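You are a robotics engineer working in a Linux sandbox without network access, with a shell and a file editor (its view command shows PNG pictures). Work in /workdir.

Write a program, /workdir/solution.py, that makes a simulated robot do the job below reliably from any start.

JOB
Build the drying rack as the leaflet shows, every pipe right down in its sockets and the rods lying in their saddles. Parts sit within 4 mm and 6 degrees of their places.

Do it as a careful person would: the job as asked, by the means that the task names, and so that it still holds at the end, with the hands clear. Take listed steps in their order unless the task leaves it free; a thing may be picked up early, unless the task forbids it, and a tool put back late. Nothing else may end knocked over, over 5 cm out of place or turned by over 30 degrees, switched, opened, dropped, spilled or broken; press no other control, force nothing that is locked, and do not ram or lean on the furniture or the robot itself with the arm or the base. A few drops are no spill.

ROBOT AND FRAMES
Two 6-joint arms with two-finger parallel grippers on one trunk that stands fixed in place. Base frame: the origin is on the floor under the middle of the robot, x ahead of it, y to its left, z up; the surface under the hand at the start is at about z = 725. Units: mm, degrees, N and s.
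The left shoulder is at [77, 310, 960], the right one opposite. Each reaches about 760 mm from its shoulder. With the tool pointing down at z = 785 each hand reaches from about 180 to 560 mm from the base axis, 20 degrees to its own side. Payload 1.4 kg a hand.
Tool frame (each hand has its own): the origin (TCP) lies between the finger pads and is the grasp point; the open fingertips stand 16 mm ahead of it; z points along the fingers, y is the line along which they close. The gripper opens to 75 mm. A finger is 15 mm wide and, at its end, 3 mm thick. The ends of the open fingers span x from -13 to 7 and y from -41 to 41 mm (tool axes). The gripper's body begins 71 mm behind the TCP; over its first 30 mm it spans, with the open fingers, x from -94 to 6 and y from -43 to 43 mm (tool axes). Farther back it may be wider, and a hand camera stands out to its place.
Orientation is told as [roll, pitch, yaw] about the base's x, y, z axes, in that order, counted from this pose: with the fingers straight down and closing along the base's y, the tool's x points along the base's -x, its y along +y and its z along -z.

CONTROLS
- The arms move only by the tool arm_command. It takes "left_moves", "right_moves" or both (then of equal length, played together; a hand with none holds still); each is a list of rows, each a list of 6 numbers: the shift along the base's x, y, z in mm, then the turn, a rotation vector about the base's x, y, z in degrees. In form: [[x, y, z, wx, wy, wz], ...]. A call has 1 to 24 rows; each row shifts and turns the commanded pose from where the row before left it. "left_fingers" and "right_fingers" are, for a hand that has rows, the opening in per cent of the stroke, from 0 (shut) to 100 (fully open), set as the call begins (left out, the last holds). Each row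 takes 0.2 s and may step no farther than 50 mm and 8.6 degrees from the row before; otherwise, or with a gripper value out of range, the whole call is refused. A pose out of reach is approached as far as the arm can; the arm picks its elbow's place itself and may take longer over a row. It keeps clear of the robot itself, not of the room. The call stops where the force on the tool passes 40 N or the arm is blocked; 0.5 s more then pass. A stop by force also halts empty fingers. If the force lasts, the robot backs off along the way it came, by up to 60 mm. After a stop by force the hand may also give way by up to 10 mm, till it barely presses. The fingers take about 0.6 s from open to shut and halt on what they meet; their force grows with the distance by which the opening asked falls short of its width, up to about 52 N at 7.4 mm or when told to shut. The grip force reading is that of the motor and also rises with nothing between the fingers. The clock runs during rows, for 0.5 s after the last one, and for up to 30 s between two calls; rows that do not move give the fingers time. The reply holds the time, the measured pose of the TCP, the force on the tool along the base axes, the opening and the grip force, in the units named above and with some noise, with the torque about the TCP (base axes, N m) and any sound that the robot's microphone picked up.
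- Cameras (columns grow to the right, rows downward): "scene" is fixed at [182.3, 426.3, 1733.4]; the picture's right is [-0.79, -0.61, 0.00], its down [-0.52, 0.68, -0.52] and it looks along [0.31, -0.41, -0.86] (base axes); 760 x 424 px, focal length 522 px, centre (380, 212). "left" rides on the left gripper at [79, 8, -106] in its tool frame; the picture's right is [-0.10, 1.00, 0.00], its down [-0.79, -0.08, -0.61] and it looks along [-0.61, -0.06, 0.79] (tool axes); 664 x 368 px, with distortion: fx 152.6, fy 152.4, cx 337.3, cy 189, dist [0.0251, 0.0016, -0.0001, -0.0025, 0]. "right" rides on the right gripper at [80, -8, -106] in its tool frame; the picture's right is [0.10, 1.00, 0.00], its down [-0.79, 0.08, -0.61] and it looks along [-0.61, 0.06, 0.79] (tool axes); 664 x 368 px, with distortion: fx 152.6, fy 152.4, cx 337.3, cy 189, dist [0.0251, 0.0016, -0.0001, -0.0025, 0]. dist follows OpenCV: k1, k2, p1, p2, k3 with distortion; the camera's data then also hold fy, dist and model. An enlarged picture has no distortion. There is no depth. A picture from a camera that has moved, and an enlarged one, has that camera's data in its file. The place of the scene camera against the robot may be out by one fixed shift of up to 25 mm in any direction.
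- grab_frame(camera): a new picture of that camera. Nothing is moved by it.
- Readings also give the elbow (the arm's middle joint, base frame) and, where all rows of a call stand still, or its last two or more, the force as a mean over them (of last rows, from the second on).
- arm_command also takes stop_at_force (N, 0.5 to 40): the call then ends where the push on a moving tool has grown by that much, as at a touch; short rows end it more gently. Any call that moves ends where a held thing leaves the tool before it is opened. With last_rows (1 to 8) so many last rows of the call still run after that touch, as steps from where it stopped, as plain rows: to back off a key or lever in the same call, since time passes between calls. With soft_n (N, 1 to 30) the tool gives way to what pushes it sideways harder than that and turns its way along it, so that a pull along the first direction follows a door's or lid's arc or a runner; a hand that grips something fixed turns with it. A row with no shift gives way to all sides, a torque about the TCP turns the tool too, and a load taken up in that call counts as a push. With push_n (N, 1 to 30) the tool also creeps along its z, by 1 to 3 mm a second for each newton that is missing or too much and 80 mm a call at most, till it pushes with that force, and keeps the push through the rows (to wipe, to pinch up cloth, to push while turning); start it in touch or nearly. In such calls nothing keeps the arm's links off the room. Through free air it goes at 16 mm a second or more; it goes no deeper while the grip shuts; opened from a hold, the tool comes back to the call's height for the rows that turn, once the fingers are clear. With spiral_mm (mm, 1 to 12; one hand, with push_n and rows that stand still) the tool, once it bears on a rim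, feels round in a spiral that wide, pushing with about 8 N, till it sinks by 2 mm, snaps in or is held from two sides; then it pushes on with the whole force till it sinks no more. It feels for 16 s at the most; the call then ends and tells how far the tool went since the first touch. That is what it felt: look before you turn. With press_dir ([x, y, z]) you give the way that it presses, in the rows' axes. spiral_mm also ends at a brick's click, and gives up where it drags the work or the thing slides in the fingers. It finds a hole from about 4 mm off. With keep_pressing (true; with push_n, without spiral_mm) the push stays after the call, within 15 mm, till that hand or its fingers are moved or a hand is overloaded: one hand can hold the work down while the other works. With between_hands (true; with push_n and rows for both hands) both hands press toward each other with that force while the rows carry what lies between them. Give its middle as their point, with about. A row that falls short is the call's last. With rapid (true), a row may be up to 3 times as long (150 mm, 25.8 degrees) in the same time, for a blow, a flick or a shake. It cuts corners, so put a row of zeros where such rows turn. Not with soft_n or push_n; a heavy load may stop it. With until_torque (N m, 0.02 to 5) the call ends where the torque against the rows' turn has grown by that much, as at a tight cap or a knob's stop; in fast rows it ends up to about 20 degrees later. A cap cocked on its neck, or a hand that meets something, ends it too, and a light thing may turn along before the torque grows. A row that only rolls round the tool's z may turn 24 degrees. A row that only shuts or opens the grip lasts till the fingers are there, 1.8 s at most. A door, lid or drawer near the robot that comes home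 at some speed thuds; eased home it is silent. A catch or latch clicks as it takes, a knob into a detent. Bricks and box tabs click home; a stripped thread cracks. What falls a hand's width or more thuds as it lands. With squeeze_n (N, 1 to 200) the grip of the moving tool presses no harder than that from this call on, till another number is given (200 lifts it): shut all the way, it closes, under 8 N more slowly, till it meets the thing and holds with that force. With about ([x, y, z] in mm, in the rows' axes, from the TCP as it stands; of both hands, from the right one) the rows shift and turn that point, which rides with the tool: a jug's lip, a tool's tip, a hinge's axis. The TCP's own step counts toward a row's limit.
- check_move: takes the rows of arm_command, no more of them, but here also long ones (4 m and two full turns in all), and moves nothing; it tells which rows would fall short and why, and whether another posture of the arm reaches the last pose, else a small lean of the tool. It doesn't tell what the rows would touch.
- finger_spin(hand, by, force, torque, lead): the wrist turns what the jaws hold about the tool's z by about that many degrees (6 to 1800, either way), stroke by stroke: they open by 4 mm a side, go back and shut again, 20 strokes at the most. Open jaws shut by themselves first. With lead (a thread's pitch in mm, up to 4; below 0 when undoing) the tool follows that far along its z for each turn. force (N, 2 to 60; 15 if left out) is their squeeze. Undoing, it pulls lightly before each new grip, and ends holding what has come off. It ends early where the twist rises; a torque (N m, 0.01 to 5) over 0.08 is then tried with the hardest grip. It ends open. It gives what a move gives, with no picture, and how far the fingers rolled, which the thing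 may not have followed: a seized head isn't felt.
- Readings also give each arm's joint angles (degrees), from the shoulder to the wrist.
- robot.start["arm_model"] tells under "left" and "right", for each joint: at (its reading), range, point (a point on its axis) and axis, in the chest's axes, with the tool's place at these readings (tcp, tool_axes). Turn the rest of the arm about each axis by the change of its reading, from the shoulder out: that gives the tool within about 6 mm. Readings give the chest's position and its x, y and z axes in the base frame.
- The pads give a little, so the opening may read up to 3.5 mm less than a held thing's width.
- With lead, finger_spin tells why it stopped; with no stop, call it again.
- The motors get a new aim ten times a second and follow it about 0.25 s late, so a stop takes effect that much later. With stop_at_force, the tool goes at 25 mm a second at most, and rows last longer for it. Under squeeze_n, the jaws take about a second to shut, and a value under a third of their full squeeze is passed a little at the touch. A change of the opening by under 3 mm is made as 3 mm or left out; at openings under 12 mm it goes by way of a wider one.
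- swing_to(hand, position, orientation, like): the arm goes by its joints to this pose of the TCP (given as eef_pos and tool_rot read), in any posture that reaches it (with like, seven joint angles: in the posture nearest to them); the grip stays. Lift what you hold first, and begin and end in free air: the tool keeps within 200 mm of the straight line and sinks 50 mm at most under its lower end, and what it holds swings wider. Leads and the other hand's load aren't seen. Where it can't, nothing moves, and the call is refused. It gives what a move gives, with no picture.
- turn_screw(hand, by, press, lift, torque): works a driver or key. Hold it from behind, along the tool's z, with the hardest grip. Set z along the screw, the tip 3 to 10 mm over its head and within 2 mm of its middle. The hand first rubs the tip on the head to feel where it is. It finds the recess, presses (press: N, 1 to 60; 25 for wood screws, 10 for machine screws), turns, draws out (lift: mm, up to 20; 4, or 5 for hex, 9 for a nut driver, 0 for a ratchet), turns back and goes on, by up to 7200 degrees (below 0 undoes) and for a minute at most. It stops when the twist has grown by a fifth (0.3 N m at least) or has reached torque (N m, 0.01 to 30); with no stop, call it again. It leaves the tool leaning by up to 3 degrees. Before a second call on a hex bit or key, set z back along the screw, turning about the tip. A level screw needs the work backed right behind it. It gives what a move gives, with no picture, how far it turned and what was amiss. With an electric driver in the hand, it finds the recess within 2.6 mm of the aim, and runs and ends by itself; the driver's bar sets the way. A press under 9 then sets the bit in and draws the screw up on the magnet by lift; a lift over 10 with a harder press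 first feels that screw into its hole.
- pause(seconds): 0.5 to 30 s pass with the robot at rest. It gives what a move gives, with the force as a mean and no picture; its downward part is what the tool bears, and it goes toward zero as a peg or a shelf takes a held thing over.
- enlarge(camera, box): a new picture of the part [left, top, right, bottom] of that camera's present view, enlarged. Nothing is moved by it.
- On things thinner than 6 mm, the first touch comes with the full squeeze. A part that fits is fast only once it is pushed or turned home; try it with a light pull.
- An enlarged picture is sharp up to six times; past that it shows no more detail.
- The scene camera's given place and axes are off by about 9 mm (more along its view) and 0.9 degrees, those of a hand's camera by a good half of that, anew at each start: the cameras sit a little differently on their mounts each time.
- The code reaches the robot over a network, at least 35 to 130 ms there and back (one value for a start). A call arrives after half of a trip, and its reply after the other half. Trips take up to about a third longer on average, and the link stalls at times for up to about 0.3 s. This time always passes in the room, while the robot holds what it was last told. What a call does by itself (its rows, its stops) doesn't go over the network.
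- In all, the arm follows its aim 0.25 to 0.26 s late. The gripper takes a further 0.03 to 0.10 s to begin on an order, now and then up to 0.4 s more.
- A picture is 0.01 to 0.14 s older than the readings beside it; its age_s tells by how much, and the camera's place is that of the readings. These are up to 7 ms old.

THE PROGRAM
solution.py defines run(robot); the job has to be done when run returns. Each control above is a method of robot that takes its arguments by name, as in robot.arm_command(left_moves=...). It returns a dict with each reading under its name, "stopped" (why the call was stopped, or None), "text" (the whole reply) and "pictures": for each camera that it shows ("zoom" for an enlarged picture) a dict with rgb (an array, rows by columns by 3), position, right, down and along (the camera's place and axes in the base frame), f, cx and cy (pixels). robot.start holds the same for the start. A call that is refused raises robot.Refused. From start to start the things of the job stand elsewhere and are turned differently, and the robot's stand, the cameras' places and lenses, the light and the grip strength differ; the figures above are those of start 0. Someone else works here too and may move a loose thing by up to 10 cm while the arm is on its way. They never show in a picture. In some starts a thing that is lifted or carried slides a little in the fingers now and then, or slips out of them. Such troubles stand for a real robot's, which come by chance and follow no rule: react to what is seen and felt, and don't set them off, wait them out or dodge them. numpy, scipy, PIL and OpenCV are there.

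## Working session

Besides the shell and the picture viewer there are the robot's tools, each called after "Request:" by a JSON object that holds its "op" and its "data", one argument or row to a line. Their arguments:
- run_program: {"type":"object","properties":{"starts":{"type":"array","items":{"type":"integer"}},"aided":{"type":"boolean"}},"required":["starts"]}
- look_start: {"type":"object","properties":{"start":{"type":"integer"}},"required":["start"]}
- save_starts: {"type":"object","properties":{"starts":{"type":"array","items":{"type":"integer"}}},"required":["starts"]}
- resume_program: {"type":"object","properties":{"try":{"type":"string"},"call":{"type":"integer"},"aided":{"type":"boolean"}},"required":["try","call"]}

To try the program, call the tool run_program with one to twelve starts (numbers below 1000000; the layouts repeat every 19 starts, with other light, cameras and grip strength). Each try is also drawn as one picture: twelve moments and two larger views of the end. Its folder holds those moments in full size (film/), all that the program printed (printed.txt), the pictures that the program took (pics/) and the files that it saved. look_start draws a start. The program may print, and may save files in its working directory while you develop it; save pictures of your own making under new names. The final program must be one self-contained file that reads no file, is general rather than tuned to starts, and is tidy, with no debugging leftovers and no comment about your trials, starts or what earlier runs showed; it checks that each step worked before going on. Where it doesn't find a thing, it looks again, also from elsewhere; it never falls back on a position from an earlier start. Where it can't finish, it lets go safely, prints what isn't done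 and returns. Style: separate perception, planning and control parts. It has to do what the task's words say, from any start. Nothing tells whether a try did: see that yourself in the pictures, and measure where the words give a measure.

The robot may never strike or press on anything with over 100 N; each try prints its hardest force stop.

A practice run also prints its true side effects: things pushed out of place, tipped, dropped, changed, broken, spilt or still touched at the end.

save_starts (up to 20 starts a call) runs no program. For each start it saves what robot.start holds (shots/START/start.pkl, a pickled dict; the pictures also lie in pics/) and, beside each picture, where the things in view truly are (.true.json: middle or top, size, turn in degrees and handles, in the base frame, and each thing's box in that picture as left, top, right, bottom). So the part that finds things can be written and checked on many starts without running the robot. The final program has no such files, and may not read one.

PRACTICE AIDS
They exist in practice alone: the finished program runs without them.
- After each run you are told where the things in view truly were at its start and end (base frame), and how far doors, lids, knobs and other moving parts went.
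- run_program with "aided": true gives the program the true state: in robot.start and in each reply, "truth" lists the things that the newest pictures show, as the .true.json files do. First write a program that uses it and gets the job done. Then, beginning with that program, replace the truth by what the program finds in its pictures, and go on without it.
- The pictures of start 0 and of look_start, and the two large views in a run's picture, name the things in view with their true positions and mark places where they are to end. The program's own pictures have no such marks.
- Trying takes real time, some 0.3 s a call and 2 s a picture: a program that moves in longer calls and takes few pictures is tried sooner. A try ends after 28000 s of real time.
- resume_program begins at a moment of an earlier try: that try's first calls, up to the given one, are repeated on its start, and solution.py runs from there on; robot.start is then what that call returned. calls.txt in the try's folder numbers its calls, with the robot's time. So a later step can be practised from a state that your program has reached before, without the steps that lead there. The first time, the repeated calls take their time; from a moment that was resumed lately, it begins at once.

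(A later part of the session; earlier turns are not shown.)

View /workdir/tmp/a.png

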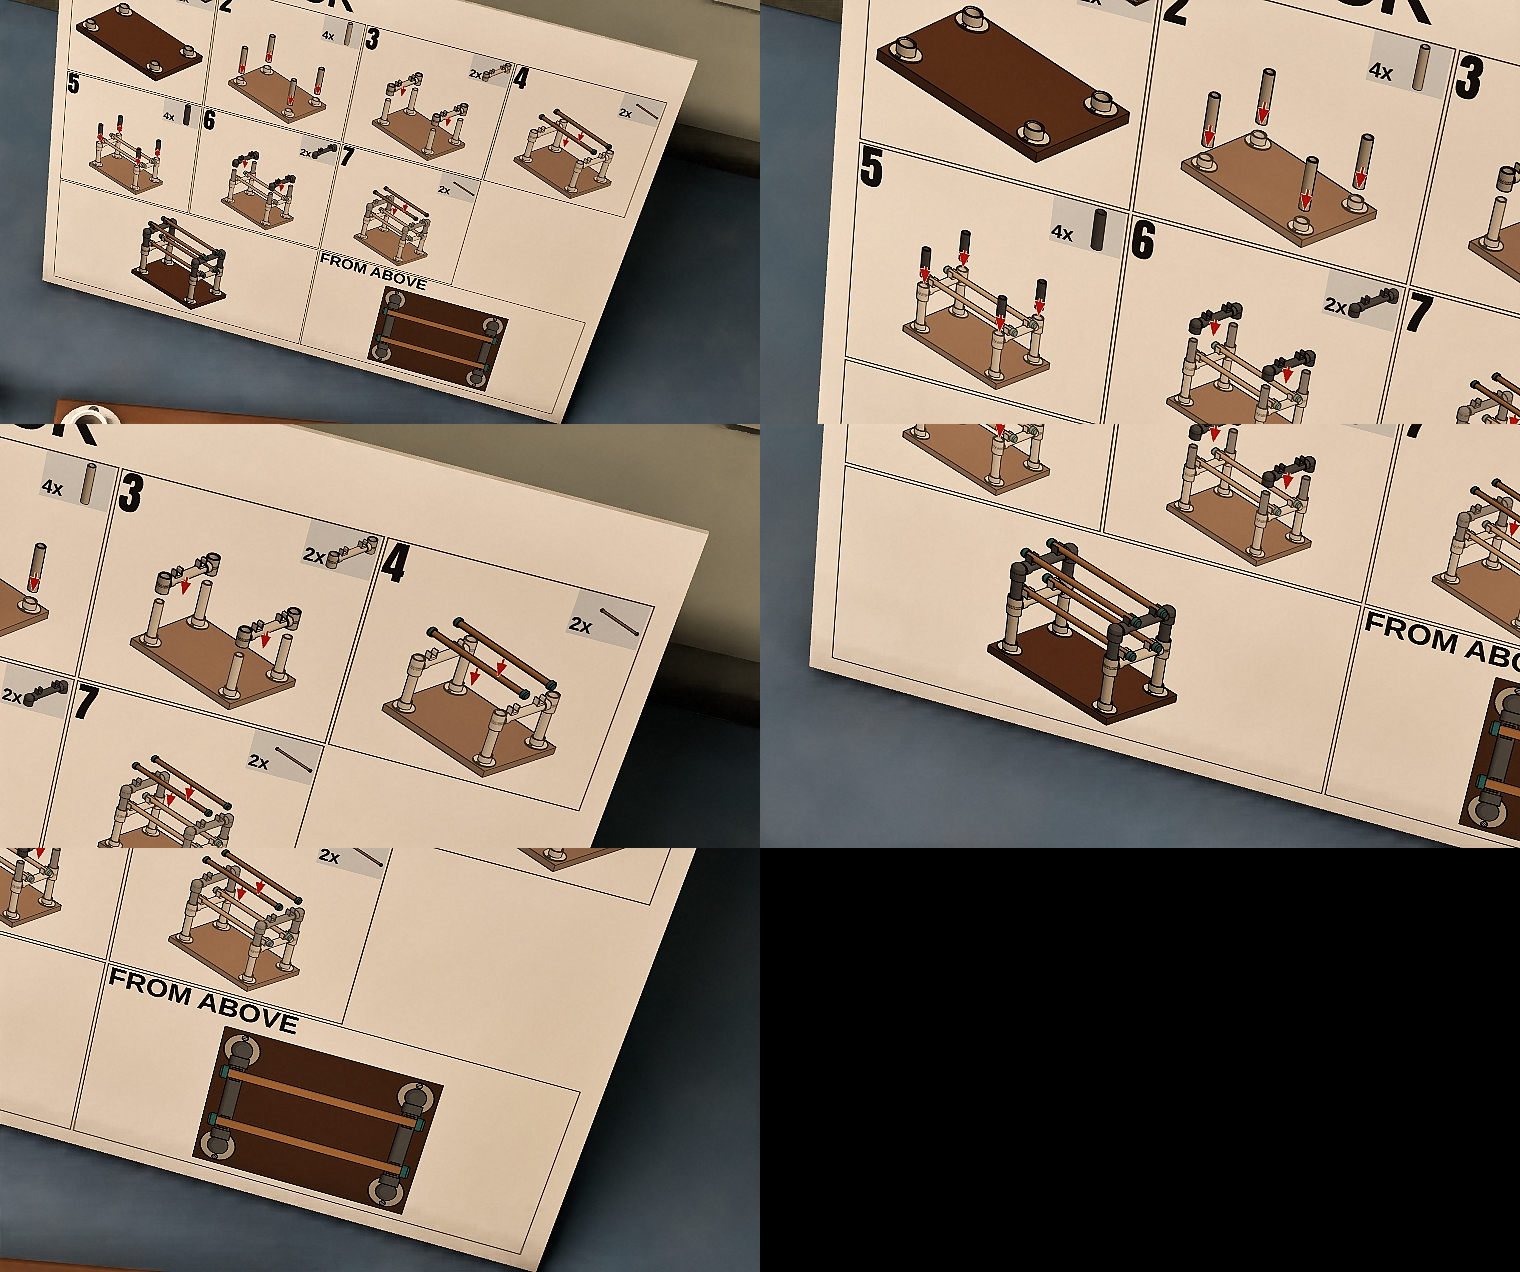

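View /workdir/tmp/b.png

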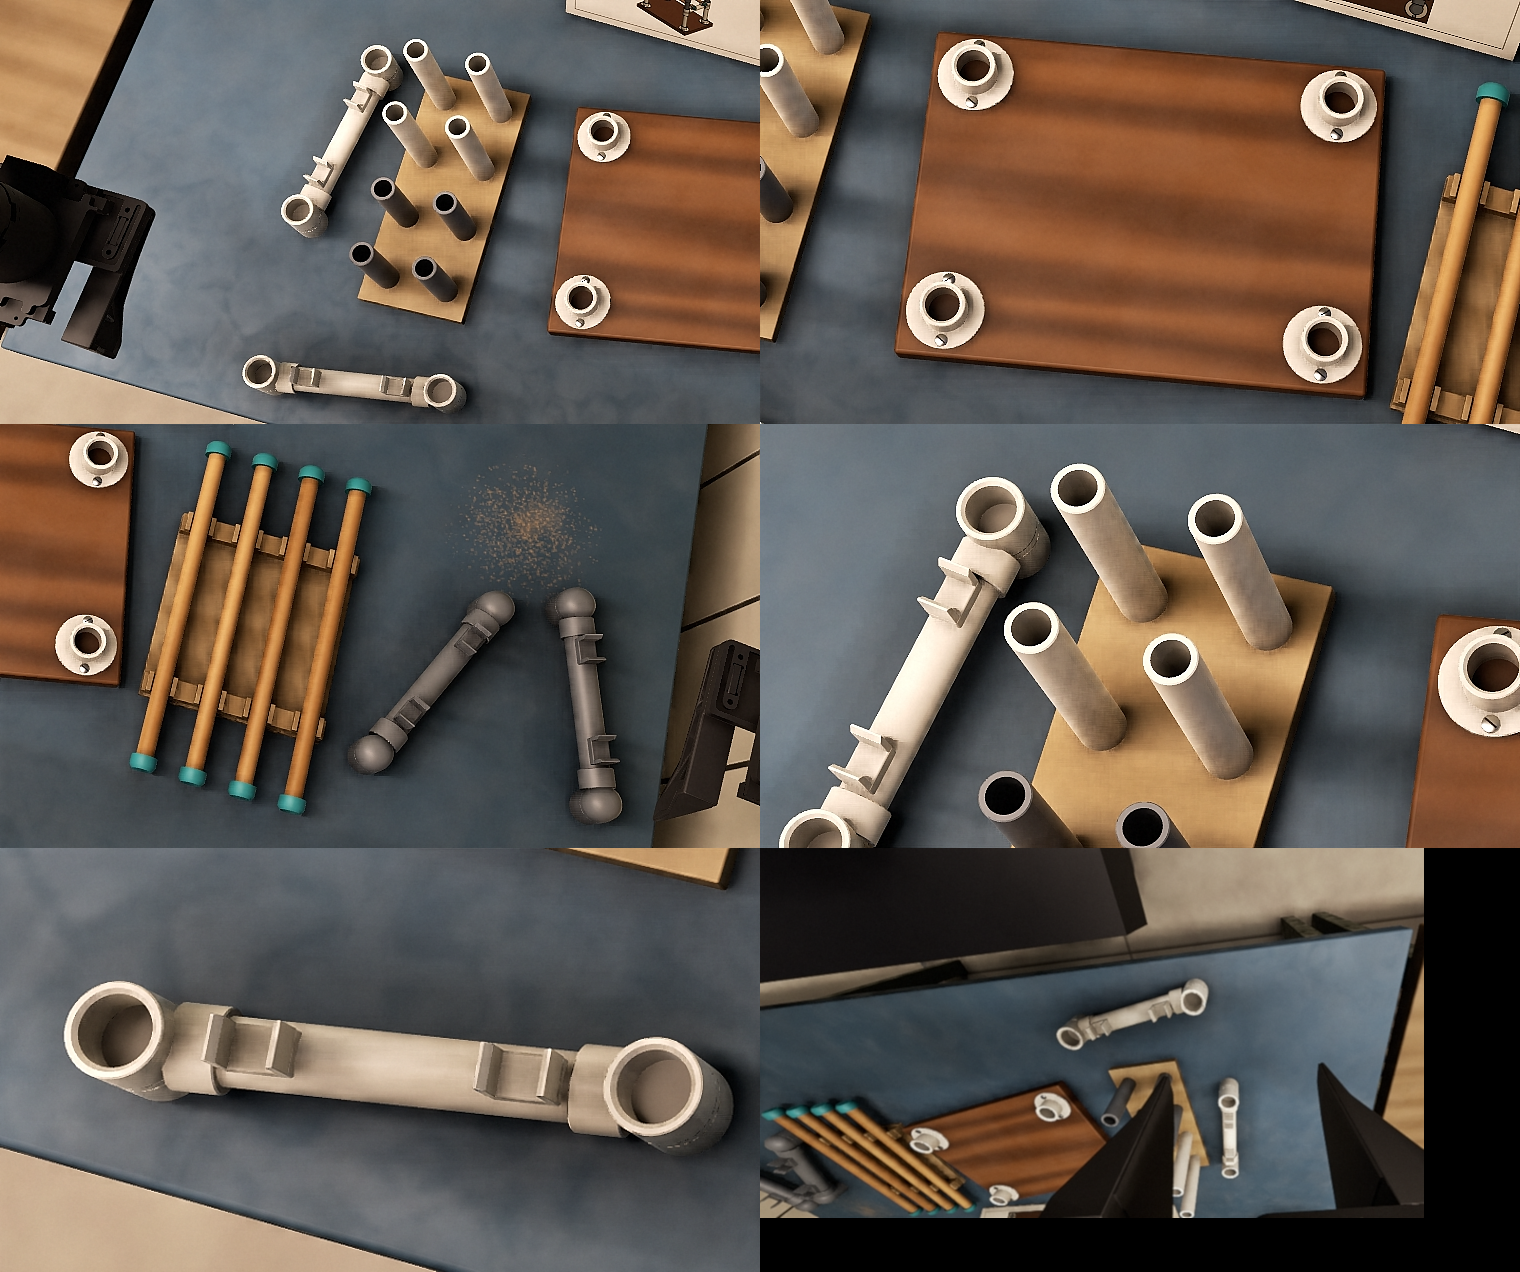

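View /workdir/runs/002_start9/film.png

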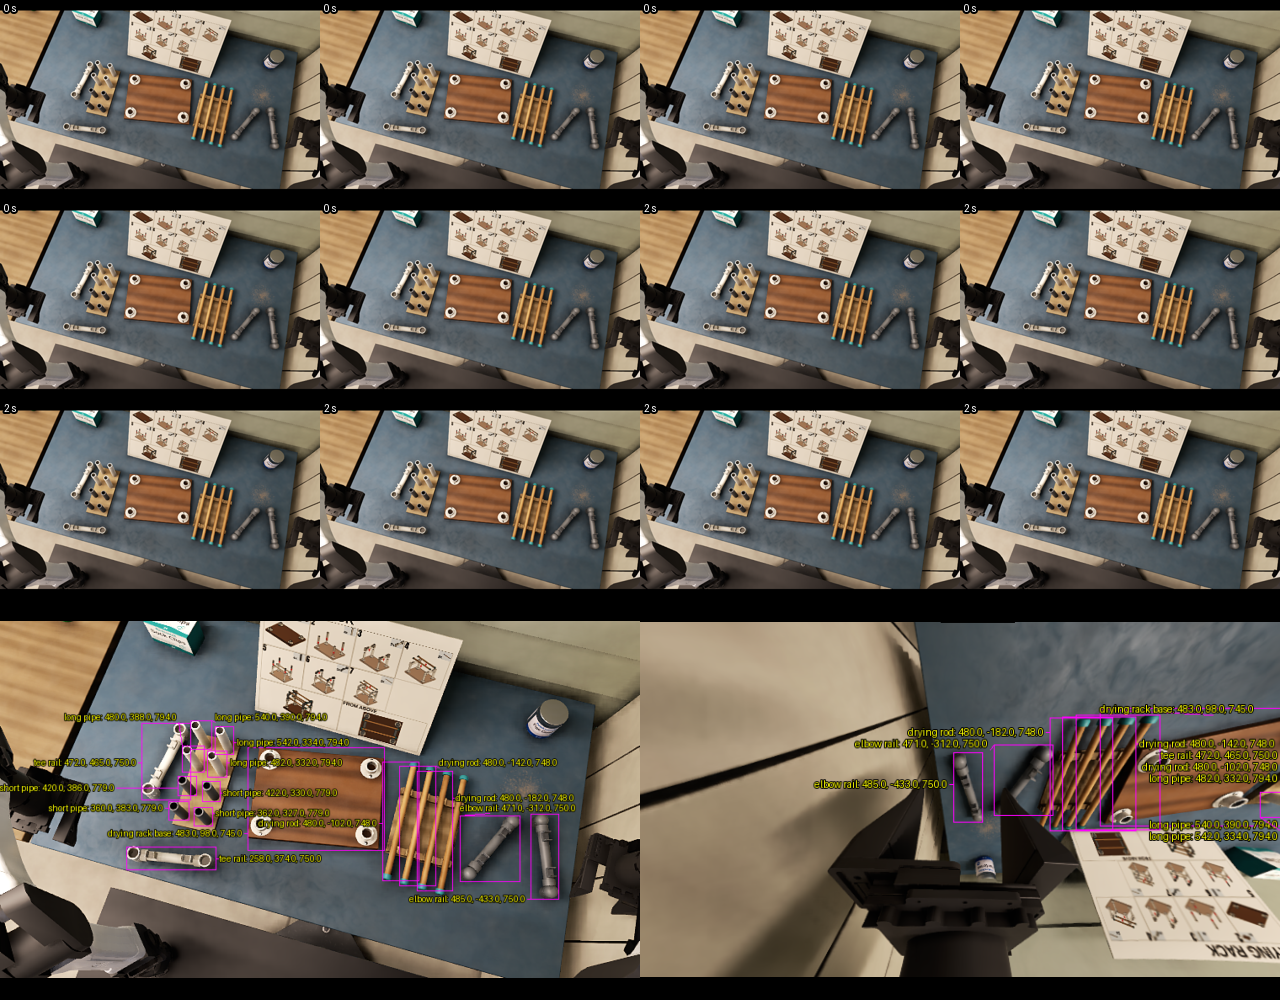

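```bash
cd /workdir; mkdir -p src
cat > src/kin0.py <<'EOF'
import numpy as np
from scipy.spatial.transform import Rotation as Rot
R0=np.diag([-1.,1,-1])
def rv(v): return Rot.from_rotvec(v).as_matrix()
def vr(R): return Rot.from_matrix(R).as_rotvec()
def rpy(a): return Rot.from_euler('xyz',a,degrees=True).as_matrix()@R0
def down(yaw,pitch,roll=0):
    return rv([0,0,np.radians(yaw)])@rv([0,-np.radians(pitch),0])@R0@rv([0,0,np.radians(roll)])
EOF
python3 -c "
import pickle,json,numpy as np
for i in range(19):
    T={}
    for c in ['scene','left','right']:
        for t in json.load(open(f'shots/{i}/pics/000_{c}.true.json'))['things']:
            T[(t['name'],tuple(t['centre']))]=t
    T=list(T.values())
    b=[t for t in T if t['name']=='drying rack base'][0]
    a=np.radians(b['yaw']);u=np.array([np.cos(a),np.sin(a)]);v=np.array([-u[1],u[0]]);c=np.array(b['centre'][:2])
    d=lambda p:'%3d/%3d'%(np.hypot(p[0]-60,p[1]-300),np.hypot(p[0]-60,p[1]+300))
    g=lambda n:' '.join(d(t['centre']) for t in T if t['name']==n)
    print(i,'sock',*[d(c+120*s*u+80*t*v) for s in(1,-1) for t in (1,-1)],'rail',*[d(c+120*s*u) for s in (1,-1)],'rod',*[d(c+42*s*v) for s in (1,-1)])
    print('     src long',g('long pipe'),'short',g('short pipe'),'tee',g('tee rail'),'elb',g('elbow rail'),'rod',g('drying rod'))
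"

```

```text
0 sock 622/416 468/421 718/654 590/658 rail 545/411 652/651 rod 626/531 552/534
     src long 535/735 546/696 594/778 604/742 short 417/657 430/613 475/695 488/654 tee 464/769 497/878 elb 840/409 985/553 rod 707/435 740/435 773/437
1 sock 672/560 557/411 553/675 405/558 rail 612/485 478/614 rod 571/576 502/505
     src long 391/681 396/634 451/713 455/668 short 271/630 278/578 330/653 337/603 tee 278/689 321/821 elb 912/480 813/418 rod 600/334 634/325 669/321
2 sock 571/667 638/578 350/506 451/381 rail 600/619 396/441 rod 474/552 517/497
     src long 461/754 480/722 518/804 536/775 short 348/659 374/624 404/706 426/672 tee 396/807 440/913 elb 730/378 847/480 rod 604/443 635/432 667/425
3 sock 595/446 501/303 450/579 314/477 rail 544/373 380/524 rod 485/472 425/408
     src long 361/649 371/601 421/681 430/636 short 242/597 257/545 301/621 313/571 tee 358/720 432/842 elb 769/350 850/371 rod 613/368 646/360 680/355
4 sock 603/569 469/443 532/728 373/634 rail 534/504 452/678 rod 520/614 441/557
     src long 497/841 483/792 555/870 542/822 short 386/794 367/742 441/816 424/764 tee 644/941 576/1001 elb 748/456 901/580 rod 605/497 632/482 661/470
5 sock 600/505 478/374 501/658 346/564 rail 536/437 423/608 rod 505/545 432/487
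     src long 391/711 395/665 451/745 455/702 short 271/651 278/601 331/679 336/630 tee 373/766 503/933 elb 764/397 861/427 rod 622/444 652/433 683/426
6 sock 635/851 652/744 395/705 421/572 rail 638/795 400/637 rod 515/742 526/679
     src long 488/855 478/809 546/890 537/846 short 372/796 359/746 430/824 418/777 tee 526/923 538/981 elb 674/386 832/473 rod 461/461 487/435 513/410
7 sock 562/546 450/408 451/687 299/584 rail 503/475 374/632 rod 462/578 392/516
     src long 453/808 449/763 513/844 509/800 short 335/747 329/698 394/776 389/729 tee 360/820 461/934 elb 702/311 801/369 rod 564/422 591/402 619/385
8 sock 568/553 448/421 471/702 316/603 rail 505/485 393/649 rod 474/591 400/531
     src long 419/783 417/737 478/817 477/774 short 300/721 297/671 360/750 357/702 tee 579/750 396/852 elb 793/507 697/291 rod 608/516 636/502 666/493
9 sock 605/599 494/451 486/715 337/597 rail 547/524 410/654 rod 503/616 435/546
     src long 429/806 423/759 488/840 483/796 short 311/745 303/695 370/774 363/726 tee 211/702 443/868 elb 737/411 847/445 rod 581/464 609/448 639/436
10 sock 588/665 642/566 358/520 442/385 rail 610/613 394/450 rod 483/555 519/494
     src long 405/703 415/660 465/741 474/701 short 286/637 300/589 346/668 357/623 tee 396/868 485/814 elb 853/375 822/418 rod 615/352 645/339 677/331
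11 sock 615/679 713/634 431/467 562/399 rail 661/652 494/427 rod 542/553 602/525
     src long 575/797 574/753 635/834 633/792 short 455/731 453/683 516/763 514/717 tee 485/796 396/847 elb 831/478 893/425 rod 676/465 706/458 737/455
12 sock 746/525 623/375 636/638 486/522 rail 682/449 560/577 rod 649/539 577/468
     src long 546/707 560/669 603/751 617/717 short 429/624 447/581 487/663 503/624 tee 618/807 505/848 elb 930/535 1035/572 rod 783/498 813/498 845/502
13 sock 511/720 570/626 283/564 379/436 rail 535/670 325/498 rod 408/608 447/550
     src long 435/791 431/745 495/825 491/780 short 317/733 311/682 376/760 371/712 tee 442/850 507/955 elb 814/396 787/422 rod 597/486 629/477 660/470
14 sock 504/586 557/462 272/492 360/336 rail 525/522 309/413 rod 398/493 433/418
     src long 330/700 347/661 389/744 403/707 short 215/622 241/578 272/659 292/618 tee 351/879 259/777 elb 705/276 830/392 rod 543/332 577/317 611/305
15 sock 443/628 493/501 208/535 301/380 rail 461/562 246/457 rod 334/536 369/461
     src long 347/743 346/696 407/777 406/731 short 227/687 227/636 287/714 287/665 tee 330/786 446/941 elb 636/268 745/336 rod 472/324 507/302 542/284
16 sock 682/634 553/489 590/757 435/641 rail 615/560 512/697 rod 591/656 516/587
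     src long 558/843 552/799 618/879 611/835 short 441/782 432/732 500/811 492/764 tee 323/549 444/868 elb 760/437 918/538 rod 574/423 665/463 695/455
17 sock 658/761 674/646 418/637 442/493 rail 661/701 423/564 rod 538/660 548/591
     src long 506/809 505/766 565/848 565/807 short 386/740 385/693 446/773 445/728 tee 542/891 514/943 elb 909/620 814/430 rod 638/494 669/488 701/484
18 sock 339/523 490/614 484/329 600/459 rail 414/565 539/391 rod 431/443 502/500
     src long 394/698 407/656 453/739 465/700 short 276/626 295/579 335/660 351/616 tee 333/745 419/879 elb 776/324 949/496 rod 654/410 685/401 715/395
```

```bash
cd /workdir; cat > solution.py <<'EOF'
import numpy as np, pickle, time
from scipy.spatial.transform import Rotation as Rot
R0=np.diag([-1.,1,-1])
def rv(v): return Rot.from_rotvec(v).as_matrix()
def vr(R): return Rot.from_matrix(R).as_rotvec()
def rpy(a): return Rot.from_euler('xyz',a,degrees=True).as_matrix()@R0
def down(yaw,pitch,roll=0):
    return rv([0,0,np.radians(yaw)])@rv([0,-np.radians(pitch),0])@R0@rv([0,0,np.radians(roll)])
def run(robot):
    np.set_printoptions(precision=2,suppress=True,linewidth=200)
    log=[]
    st={'r':robot.start}
    def pose(): return np.array(st['r']['left_eef_pos']),rpy(st['r']['left_tool_rot'])
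    def cmd(rows,tag='',**k):
        p0,Ra=pose()
        t=time.time()
        r=robot.arm_command(left_moves=[list(map(float,x)) for x in rows],**k); st['r']=r
        p,R=pose()
        print(tag,np.sum(rows,0),'->',p-p0,np.degrees(vr(R@Ra.T)),'at',p,'F',r['left_force'],r['stopped'],r['time_s'],'%.1f'%(time.time()-t))
        log.append((rows,k,r))
    def goto(p,R):
        p0,Ra=pose(); d=np.r_[p-p0,np.degrees(vr(R@Ra.T))]
        n=int(max(np.linalg.norm(d[:3])/30,np.linalg.norm(d[3:])/6))+1
        cmd([d/n]*n,'goto')
    goto(np.array([520,100,950.]),down(-25,45))
    for i in range(3): cmd([[0]*6],'zero')
    for ax in range(3):
        for s in (1,1,1,1,1,1,-1,-1,-1,-1,-1,-1,-1,-1,-1,-1,3,3,3,-3,-3,-3,-3,10,-10):
            d=np.zeros(6); d[ax]=s; cmd([d])
    for ax in range(3,6):
        for s in (1,1,1,1,-1,-1,-1,-1,-1,-1,5,-5):
            d=np.zeros(6); d[ax]=s; cmd([d])
    pickle.dump(log,open('log.pkl','wb'))
EOF
```

```text
(no output)
```

Request:
{"op": "run_program", "data": {
  "starts": [9]
}}

```text
start 9: the program ran to its end; ended at 94 s after 115 calls; force stops 0; side effects: none; picture: runs/003_start9/film.png
truly, at the start (base frame, mm): drying rack base middle [483.0, 98.0, 745.0], turned -80.0 degrees; long pipe middle [480.0, 388.0, 794.0], turned -88.0 degrees; long pipe middle [482.0, 332.0, 794.0], turned -88.0 degrees; long pipe middle [540.0, 390.0, 794.0], turned -88.0 degrees; long pipe middle [542.0, 334.0, 794.0], turned -88.0 degrees; tee rail middle [258.0, 374.0, 750.0], turned 9.0 degrees; drying rod middle [480.0, -102.0, 748.0], turned 0.0 degrees; tee rail middle [472.0, 465.0, 750.0], turned 83.0 degrees; drying rod middle [480.0, -142.0, 748.0], turned 0.0 degrees; short pipe middle [360.0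, 383.0, 779.0], turned -88.0 degrees; short pipe middle [362.0, 327.0, 779.0], turned -88.0 degrees; short pipe middle [420.0, 386.0, 779.0], turned -88.0 degrees; short pipe middle [422.0, 330.0, 779.0], turned -88.0 degrees; elbow rail middle [471.0, -312.0, 750.0], turned 63.0 degrees; drying rod middle [480.0, -182.0, 748.0], turned 0.0 degrees; elbow rail middle [485.0, -433.0, 750.0], turned -75.0 degrees
truly, at the end (base frame, mm): drying rack base middle [483.0, 98.0, 745.0], turned -80.0 degrees; long pipe middle [480.0, 388.0, 794.0], turned -88.0 degrees; long pipe middle [482.0, 332.0, 794.0], turned -88.0 degrees; long pipe middle [540.0, 390.0, 794.0], turned -88.0 degrees; long pipe middle [542.0, 334.0, 794.0], turned -88.0 degrees; tee rail middle [258.0, 374.0, 750.0], turned 9.0 degrees; drying rod middle [480.0, -102.0, 748.0], turned 0.0 degrees; tee rail middle [472.0, 465.0, 750.0], turned 83.0 degrees; drying rod middle [480.0, -142.0, 748.0], turned 0.0 degrees; short pipe middle [360.0, 383.0, 779.0], turned -88.0 degrees; short pipe middle [362.0, 327.0, 779.0], turned -88.0 degrees; short pipe middle [420.0, 386.0, 779.0], turned -88.0 degrees; short pipe middle [422.0, 330.0, 779.0], turned -88.0 degrees; elbow rail middle [471.0, -312.0, 750.0], turned 63.0 degrees; drying rod middle [480.0, -182.0, 748.0], turned 0.0 degrees; elbow rail middle [485.0, -433.0, 750.0], turned -75.0 degrees
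[-1.7 -0.5 -1.7] [0.17 1.12 0.02] at [512.3  92.9 946.6] F [-1.4, 0.9, -0.2] None 78.2 0.8
 [ 0.  0.  0.  0. -1.  0.] -> [-0.4  0.3 -0.3] [ 0.05  0.3  -0.07] at [511.9  93.2 946.3] F [0.2, -0.3, -0.4] None 79.0 0.9
 [ 0.  0.  0.  0. -1.  0.] -> [ 0.9 -0.2 -0.8] [-0.09 -0.4   0.07] at [512.8  93.  945.5] F [1.0, -0.2, 1.3] None 79.8 0.9
 [ 0.  0.  0.  0. -1.  0.] -> [-0.9 -0.1 -5.3] [-0.01 -0.21 -0.03] at [511.9  92.9 940.2] F [1.5, -0.4, 0.8] None 80.6 0.8
 [ 0.  0.  0.  0. -1.  0.] -> [-0.5  0.1 -4.3] [ 0.08 -0.36  0.11] at [511.4  93.  935.9] F [2.1, -0.6, 0.7] None 81.4 0.9
 [ 0.  0.  0.  0. -1.  0.] -> [ 0.6  0.2 -3.9] [-0.08 -0.73  0.21] at [512.   93.2 932. ] F [2.9, -0.2, 0.1] None 82.3 1.0
 [ 0.  0.  0.  0. -1.  0.] -> [0.4 0.2 0.7] [-0.19 -0.79  0.04] at [512.4  93.4 932.7] F [1.9, -1.0, 0.1] None 83.0 2.3
 [0. 0. 0. 0. 5. 0.] -> [ 5.2 -1.1 16.4] [-0.39  0.17 -0.13] at [517.6  92.3 949.1] F [-0.9, 0.3, 0.8] None 83.8 1.1
 [ 0.  0.  0.  0. -5.  0.] -> [-10.7   3.4 -21.8] [0.92 1.24 0.05] at [506.9  95.7 927.3] F [1.4, -1.7, -0.4] None 84.6 1.0
 [0. 0. 0. 0. 0. 1.] -> [6.4 0.  6.5] [-0.07 -2.14  0.88] at [513.3  95.7 933.8] F [0.8, 0.2, -0.3] None 85.4 0.9
 [0. 0. 0. 0. 0. 1.] -> [-0.4  0.1 -1. ] [ 0.38 -0.16  0.53] at [512.9  95.8 932.8] F [1.4, -0.9, 1.0] None 86.2 0.9
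 [0. 0. 0. 0. 0. 1.] -> [0.3 0.1 0.1] [ 0.06 -0.03  0.97] at [513.2  95.9 932.9] F [0.3, -0.4, -0.1] None 87.0 1.0
 [0. 0. 0. 0. 0. 1.] -> [-0.5 -0.7  0. ] [-0.04 -0.09  1.  ] at [512.7  95.2 932.9] F [1.0, -0.2, 0.6] None 87.8 1.0
 [ 0.  0.  0.  0.  0. -1.] -> [0.2 0.4 0.1] [-0.  -0.   0.1] at [512.9  95.6 933. ] F [0.2, -0.3, 0.2] None 88.5 2.3
 [ 0.  0.  0.  0.  0. -1.] -> [ 0.  -0.1  0. ] [-0.26  0.1  -0.19] at [512.9  95.5 933. ] F [1.4, -1.2, -0.6] None 89.5 1.0
 [ 0.  0.  0.  0.  0. -1.] -> [-0.3 -1.6  0.2] [-0.19  0.08 -1.32] at [512.6  93.9 933.2] F [2.9, 0.0, 0.1] None 90.3 0.9
 [ 0.  0.  0.  0.  0. -1.] -> [-0.8 -1.8  0.1] [-0.26  0.11 -1.19] at [511.8  92.1 933.3] F [1.3, -0.2, -0.3] None 91.1 0.9
 [ 0.  0.  0.  0.  0. -1.] -> [-0.5 -0.6 -0.1] [ 0.28 -0.23 -1.04] at [511.3  91.5 933.2] F [0.9, -1.8, -0.3] None 91.9 0.7
 [ 0.  0.  0.  0.  0. -1.] -> [0.6 1.2 0.2] [-0.19  0.09 -1.02] at [511.9  92.7 933.4] F [1.4, -0.6, -1.0] None 92.7 0.7
 [0. 0. 0. 0. 0. 5.] -> [1.1 2.8 0.2] [ 0.57 -0.25  3.05] at [513.   95.5 933.6] F [1.3, 0.3, 0.0] None 93.5 0.8
 [ 0.  0.  0.  0.  0. -5.] -> [-0.8 -1.8 -0.2] [-0.44  0.19 -2.31] at [512.2  93.7 933.4] F [0.2, -0.3, -0.2] None 94.3 1.8
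```

```bash
cd /workdir; head -82 runs/003_start9/printed.txt | sed 's/ None//; s/  */ /g' | cut -c1-150; ls runs/003_start9
```

```text
goto [ 298.8 -408.6 -41.8 -10.24 -44.11 -24.77] -> [ 288.8 -404.3 -45.4] [-10.26 -42.37 -25.81] at [510. 104.3 946.4] F [-1.3, 1.4, 0.1] 4.0 4.3
zero [0 0 0 0 0 0] -> [ 2.3 -0.4 1.8] [-0.11 -0.72 0.11] at [512.3 103.9 948.2] F [-1.7, 1.1, -0.3] 4.8 1.0
zero [0 0 0 0 0 0] -> [0.1 0. 0.1] [0. 0. 0.] at [512.4 103.9 948.3] F [-2.2, 0.4, 0.4] 5.6 1.1
zero [0 0 0 0 0 0] -> [ 0.1 -0.1 0.1] [0. 0. 0.] at [512.5 103.8 948.4] F [-1.8, 0.7, -0.6] 6.3 1.7
 [1. 0. 0. 0. 0. 0.] -> [0.2 0.1 0.1] [-0. -0. 0.1] at [512.7 103.9 948.5] F [-1.6, 0.4, -0.3] 7.1 0.9
 [1. 0. 0. 0. 0. 0.] -> [ 1.7 -0.8 0.9] [-0.09 -0.18 -0.1 ] at [514.4 103.1 949.4] F [-1.8, 1.4, -0.8] 7.9 0.8
 [1. 0. 0. 0. 0. 0.] -> [ 0.6 0.2 -0.8] [0.04 0.09 0.1 ] at [515. 103.3 948.6] F [-1.0, 1.0, -1.0] 8.7 0.9
 [1. 0. 0. 0. 0. 0.] -> [ 1.9 -0.5 1. ] [-0.09 -0.18 -0. ] at [516.9 102.8 949.6] F [-2.2, 1.4, -0.1] 9.5 0.8
 [1. 0. 0. 0. 0. 0.] -> [ 0.7 0.7 -1.7] [0.04 0.09 0.1 ] at [517.6 103.5 947.9] F [-1.1, 1.1, -0.1] 10.3 1.0
 [1. 0. 0. 0. 0. 0.] -> [ 2.2 -0.9 1.2] [-0.09 -0.18 -0. ] at [519.8 102.6 949.1] F [-2.2, 1.3, -0.3] 11.1 0.9
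 [-1. 0. 0. 0. 0. 0.] -> [0.1 0. 0.1] [0. 0. 0.] at [519.9 102.6 949.2] F [-1.8, 1.3, -0.4] 11.8 1.6
 [-1. 0. 0. 0. 0. 0.] -> [ 0. -0.1 0.1] [0. 0. 0.] at [519.9 102.5 949.3] F [-2.0, 0.6, -0.7] 12.6 0.9
 [-1. 0. 0. 0. 0. 0.] -> [ 0. -0.2 0.1] [-0.04 -0.09 0. ] at [519.9 102.3 949.4] F [0.1, 0.0, -0.5] 13.4 0.8
 [-1. 0. 0. 0. 0. 0.] -> [-0.3 -0.5 0.1] [-0. -0. -0.1] at [519.6 101.8 949.5] F [-0.7, 0.9, 0.5] 14.2 0.7
 [-1. 0. 0. 0. 0. 0.] -> [-0.2 -0.4 0. ] [0. 0. 0.] at [519.4 101.4 949.5] F [0.0, -1.3, 1.0] 15.0 0.9
 [-1. 0. 0. 0. 0. 0.] -> [-0.1 -0.2 0.4] [0. 0. 0.] at [519.3 101.2 949.9] F [0.9, 0.9, 0.4] 15.8 0.9
 [-1. 0. 0. 0. 0. 0.] -> [-0.5 -0.1 -1.2] [ 0. -0. -0.1] at [518.8 101.1 948.7] F [1.1, 0.0, 0.5] 16.5 0.9
 [-1. 0. 0. 0. 0. 0.] -> [-0.8 0.2 -1.2] [ 0.09 0.18 -0. ] at [518. 101.3 947.5] F [1.5, -1.1, -0.3] 17.3 1.6
 [-1. 0. 0. 0. 0. 0.] -> [-0.1 0. 0. ] [-0. -0. 0.1] at [517.9 101.3 947.5] F [1.1, -0.1, 0.3] 18.1 0.9
 [-1. 0. 0. 0. 0. 0.] -> [-1.4 0.9 -2.6] [0.13 0.27 0.1 ] at [516.5 102.2 944.9] F [0.6, -0.6, 0.3] 18.9 0.8
 [3. 0. 0. 0. 0. 0.] -> [ 0.1 0.1 -0.2] [0. 0. 0.] at [516.6 102.3 944.7] F [1.5, 0.3, 0.2] 19.7 0.9
 [3. 0. 0. 0. 0. 0.] -> [ 0.2 0.1 -0.1] [0. 0. 0.] at [516.8 102.4 944.6] F [-0.4, 0.3, -0.8] 20.5 1.0
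 [3. 0. 0. 0. 0. 0.] -> [ 2.8 -0.2 3.6] [-0.22 -0.45 0.1 ] at [519.6 102.2 948.2] F [-1.5, 0.5, -0.9] 21.2 1.1
 [-3. 0. 0. 0. 0. 0.] -> [-0.1 -0.6 0.3] [-0.04 -0.09 -0.1 ] at [519.5 101.6 948.5] F [0.2, -0.4, 0.0] 22.0 0.9
 [-3. 0. 0. 0. 0. 0.] -> [-0.3 -0.8 0.1] [-0. -0. -0.1] at [519.2 100.8 948.6] F [1.2, -0.2, 0.4] 22.8 1.8
 [-3. 0. 0. 0. 0. 0.] -> [-2.4 1.1 -3.6] [0.26 0.54 0.1 ] at [516.8 101.9 945. ] F [1.7, -0.5, 1.0] 23.6 1.1
 [-3. 0. 0. 0. 0. 0.] -> [-2.6 0.1 -3.7] [ 0.17 0.36 -0. ] at [514.2 102. 941.3] F [1.4, 0.5, 0.6] 24.4 1.0
 [10. 0. 0. 0. 0. 0.] -> [1.8 0.6 1.7] [-0.09 -0.18 0.2 ] at [516. 102.6 943. ] F [-1.0, 1.1, -0.9] 25.2 1.0
 [-10. 0. 0. 0. 0. 0.] -> [-2.5 -0.6 -2.9] [ 0.13 0.27 -0.1 ] at [513.5 102. 940.1] F [2.2, -0.3, -0.5] 25.9 1.1
 [0. 1. 0. 0. 0. 0.] -> [-0.5 -0.1 -0.4] [-0.02 0.12 -0.07] at [513. 101.9 939.7] F [1.2, -0.8, -0.2] 26.8 1.0
 [0. 1. 0. 0. 0. 0.] -> [0. 0.2 0.5] [-0.04 -0.09 0. ] at [513. 102.1 940.2] F [2.3, -0.2, 0.7] 27.5 1.0
 [0. 1. 0. 0. 0. 0.] -> [0.1 0.7 1. ] [-0.04 -0.09 -0. ] at [513.1 102.8 941.2] F [2.1, -0.7, 0.1] 28.3 1.6
 [0. 1. 0. 0. 0. 0.] -> [0. 0.6 0.1] [0. 0. 0.1] at [513.1 103.4 941.3] F [1.8, -1.1, 0.0] 29.1 1.0
 [0. 1. 0. 0. 0. 0.] -> [-0.3 1. -1.1] [0.09 0.18 0.1 ] at [512.8 104.4 940.2] F [2.2, -0.5, 0.3] 29.9 1.0
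 [0. 1. 0. 0. 0. 0.] -> [0. 0. 0.] [0. 0. 0.] at [512.8 104.4 940.2] F [1.6, -0.4, 1.5] 30.7 1.1
 [ 0. -1. 0. 0. 0. 0.] -> [-0.1 0.1 0. ] [0. 0. 0.] at [512.7 104.5 940.2] F [1.6, -0.5, 0.1] 31.5 1.0
 [ 0. -1. 0. 0. 0. 0.] -> [-0.1 -0.3 0. ] [0. 0. 0.] at [512.6 104.2 940.2] F [2.6, -0.8, -0.3] 32.3 1.1
 [ 0. -1. 0. 0. 0. 0.] -> [-0.1 -0.1 0. ] [0. 0. 0.] at [512.5 104.1 940.2] F [1.9, -0.9, 0.2] 33.0 1.0
 [ 0. -1. 0. 0. 0. 0.] -> [-0.6 -0.3 -0.1] [-0. 0. -0.1] at [511.9 103.8 940.1] F [1.3, -1.2, 1.2] 33.8 1.5
 [ 0. -1. 0. 0. 0. 0.] -> [ 0. -1. 0.] [ 0. -0. -0.1] at [511.9 102.8 940.1] F [0.7, -1.8, -0.2] 34.6 0.8
 [ 0. -1. 0. 0. 0. 0.] -> [-0.1 -0.3 0. ] [0. 0. 0.] at [511.8 102.5 940.1] F [1.5, -1.4, 0.7] 35.4 0.8
 [ 0. -1. 0. 0. 0. 0.] -> [-0.1 -0.1 0. ] [0. 0. 0.] at [511.7 102.4 940.1] F [1.4, -0.1, 0.4] 36.2 0.9
 [ 0. -1. 0. 0. 0. 0.] -> [-0.6 -1. -0.2] [0. 0. 0.] at [511.1 101.4 939.9] F [1.1, 0.2, 0.0] 37.0 0.9
 [ 0. -1. 0. 0. 0. 0.] -> [-0.2 -0.4 0.1] [0. 0. 0.] at [510.9 101. 940. ] F [0.8, 0.5, -1.0] 37.7 0.9
 [ 0. -1. 0. 0. 0. 0.] -> [-0.8 -1.8 0. ] [ 0. -0. -0.1] at [510.1 99.2 940. ] F [1.1, 0.7, -0.4] 38.5 0.9
 [0. 3. 0. 0. 0. 0.] -> [0.6 0.7 0.2] [-0.04 -0.09 0.1 ] at [510.7 99.9 940.2] F [1.5, -0.5, -0.4] 39.3 1.4
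 [0. 3. 0. 0. 0. 0.] -> [0.6 1.7 0.1] [ 0. -0. 0.2] at [511.3 101.6 940.3] F [1.0, -0.2, 0.3] 40.1 0.8
 [0. 3. 0. 0. 0. 0.] -> [0.9 1.7 0. ] [-0. 0. 0.2] at [512.2 103.3 940.3] F [1.3, -1.5, 0.2] 40.9 0.9
 [ 0. -3. 0. 0. 0. 0.] -> [-0.1 -0.3 -0.1] [0. 0. 0.] at [512.1 103. 940.2] F [0.5, -0.2, 0.1] 41.7 0.9
 [ 0. -3. 0. 0. 0. 0.] -> [-0.9 -1.4 0.3] [ 0. -0. -0.2] at [511.2 101.6 940.5] F [0.8, -0.9, -0.4] 42.4 0.9
 [ 0. -3. 0. 0. 0. 0.] -> [-0.6 -1.6 0. ] [-0. 0. -0.1] at [510.6 100. 940.5] F [0.1, 0.7, -0.2] 43.2 0.9
 [ 0. -3. 0. 0. 0. 0.] -> [-1.3 -2.8 -0.1] [-0. -0. -0.2] at [509.3 97.2 940.4] F [-0.4, 0.7, -1.5] 44.0 0.9
 [ 0. 10. 0. 0. 0. 0.] -> [1.8 4.4 0.3] [0. 0. 0.5] at [511.1 101.6 940.7] F [2.4, -0.7, 0.2] 44.8 1.6
 [ 0. -10. 0. 0. 0. 0.] -> [-1.3 -3.7 -0.1] [ 0.07 -0.03 -0.33] at [509.8 97.9 940.6] F [0.3, 0.6, -0.7] 45.6 0.8
 [0. 0. 1. 0. 0. 0.] -> [-0.1 -0.4 0. ] [0. 0. 0.] at [509.7 97.5 940.6] F [-0.7, 0.3, -0.9] 46.4 0.8
 [0. 0. 1. 0. 0. 0.] -> [ 0. -0.1 0.2] [0. 0. 0.] at [509.7 97.4 940.8] F [-0.6, -0.1, -1.2] 47.1 0.8
 [0. 0. 1. 0. 0. 0.] -> [ 0.2 -0.2 0.9] [-0.09 -0.18 -0. ] at [509.9 97.2 941.7] F [-0.7, 0.1, -1.4] 47.9 0.8
 [0. 0. 1. 0. 0. 0.] -> [ 0.1 -0.1 0.4] [0. 0. 0.] at [510. 97.1 942.1] F [-1.0, 0.6, 0.0] 48.7 0.8
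 [0. 0. 1. 0. 0. 0.] -> [0.5 0. 0.1] [0. 0. 0.] at [510.5 97.1 942.2] F [-0.9, 0.8, -0.5] 49.5 0.9
 [0. 0. 1. 0. 0. 0.] -> [ 0.9 -0.5 1.6] [-0.13 -0.27 -0.1 ] at [511.4 96.6 943.8] F [0.2, -0.5, -0.9] 50.3 1.5
 [ 0. 0. -1. 0. 0. 0.] -> [ 0.2 -1.3 0.8] [-0.04 -0.09 -0. ] at [511.6 95.3 944.6] F [-0.5, 0.3, -0.2] 51.1 0.9
 [ 0. 0. -1. 0. 0. 0.] -> [ 0. -0.1 0.1] [0. 0. 0.] at [511.6 95.2 944.7] F [-0.1, 0.9, -0.4] 51.8 0.9
 [ 0. 0. -1. 0. 0. 0.] -> [0.1 0. 0.1] [0. 0. 0.] at [511.7 95.2 944.8] F [-0.7, -0.7, -0.5] 52.6 0.9
 [ 0. 0. -1. 0. 0. 0.] -> [0. 0. 0.1] [-0.04 -0.09 0. ] at [511.7 95.2 944.9] F [0.1, 0.4, -0.3] 53.4 0.9
 [ 0. 0. -1. 0. 0. 0.] -> [0.1 0. 0. ] [0. 0. 0.] at [511.8 95.2 944.9] F [0.5, 0.8, -0.3] 54.2 0.9
 [ 0. 0. -1. 0. 0. 0.] -> [ 0. -0.1 0. ] [0. 0. 0.] at [511.8 95.1 944.9] F [0.6, 0.0, 0.3] 55.0 0.9
 [ 0. 0. -1. 0. 0. 0.] -> [0. 0. 0.] [0. 0. 0.] at [511.8 95.1 944.9] F [0.9, -0.5, 1.1] 55.8 1.6
 [ 0. 0. -1. 0. 0. 0.] -> [-0.1 -0.1 0. ] [0. 0. 0.] at [511.7 95. 944.9] F [0.7, -0.1, -0.7] 56.5 0.9
 [ 0. 0. -1. 0. 0. 0.] -> [ 0. 0. -0.1] [0. 0. 0.] at [511.7 95. 944.8] F [0.9, 0.1, -0.1] 57.3 0.9
 [ 0. 0. -1. 0. 0. 0.] -> [ 0.3 -0.3 0.7] [-0.09 -0.18 -0. ] at [512. 94.7 945.5] F [0.7, 0.4, 1.3] 58.1 0.9
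 [0. 0. 3. 0. 0. 0.] -> [0. 0. 0.1] [0. 0. 0.] at [512. 94.7 945.6] F [0.2, 0.0, 0.0] 58.9 0.9
 [0. 0. 3. 0. 0. 0.] -> [0. 0. 0.1] [0. 0. 0.] at [512. 94.7 945.7] F [-0.3, -0.2, 0.0] 59.7 1.0
 [0. 0. 3. 0. 0. 0.] -> [0. 0. 0.2] [0. 0. 0.] at [512. 94.7 945.9] F [0.6, -0.1, -0.3] 60.5 1.0
 [ 0. 0. -3. 0. 0. 0.] -> [0. 0. 0.] [0. 0. 0.] at [512. 94.7 945.9] F [0.3, -0.2, -0.3] 61.3 1.5
 [ 0. 0. -3. 0. 0. 0.] -> [ 0.1 0.1 -0.1] [0. 0. 0.] at [512.1 94.8 945.8] F [-0.4, -0.7, -0.3] 62.0 1.0
 [ 0. 0. -3. 0. 0. 0.] -> [ 0.8 -0.3 0.1] [-0.09 -0.18 0. ] at [512.9 94.5 945.9] F [0.3, -0.3, 1.3] 62.8 0.9
 [ 0. 0. -3. 0. 0. 0.] -> [ 0.6 -0.4 -0.5] [-0.13 -0.27 -0. ] at [513.5 94.1 945.4] F [0.9, 0.4, 0.1] 63.6 1.0
 [ 0. 0. 10. 0. 0. 0.] -> [0.2 0. 0.5] [0. 0. 0.] at [513.7 94.1 945.9] F [-0.5, -0.1, 0.0] 64.4 1.1
 [ 0. 0. -10. 0. 0. 0.] -> [ 0.1 0.2 -0.4] [0. 0. 0.] at [513.8 94.3 945.5] F [1.1, -0.1, 0.4] 65.2 1.1
 [0. 0. 0. 1. 0. 0.] -> [0.1 0.5 0. ] [ 0.32 -0.15 0.25] at [513.9 94.8 945.5] F [0.4, -0.3, 0.6] 66.1 1.1
 [0. 0. 0. 1. 0. 0.] -> [-0.5 -0.4 -0.3] [ 0.79 -0.17 0.38] at [513.4 94.4 945.2] F [-0.6, 0.7, 0.7] 67.0 1.7
 [0. 0. 0. 1. 0. 0.] -> [-0.6 -0.4 -0.2] [ 0.49 -0.13 0.09] at [512.8 94. 945. ] F [-2.3, 1.1, -0.4] 67.8 0.9
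calls.txt
film
film.png
log.pkl
pics
printed.txt
solution.py
```

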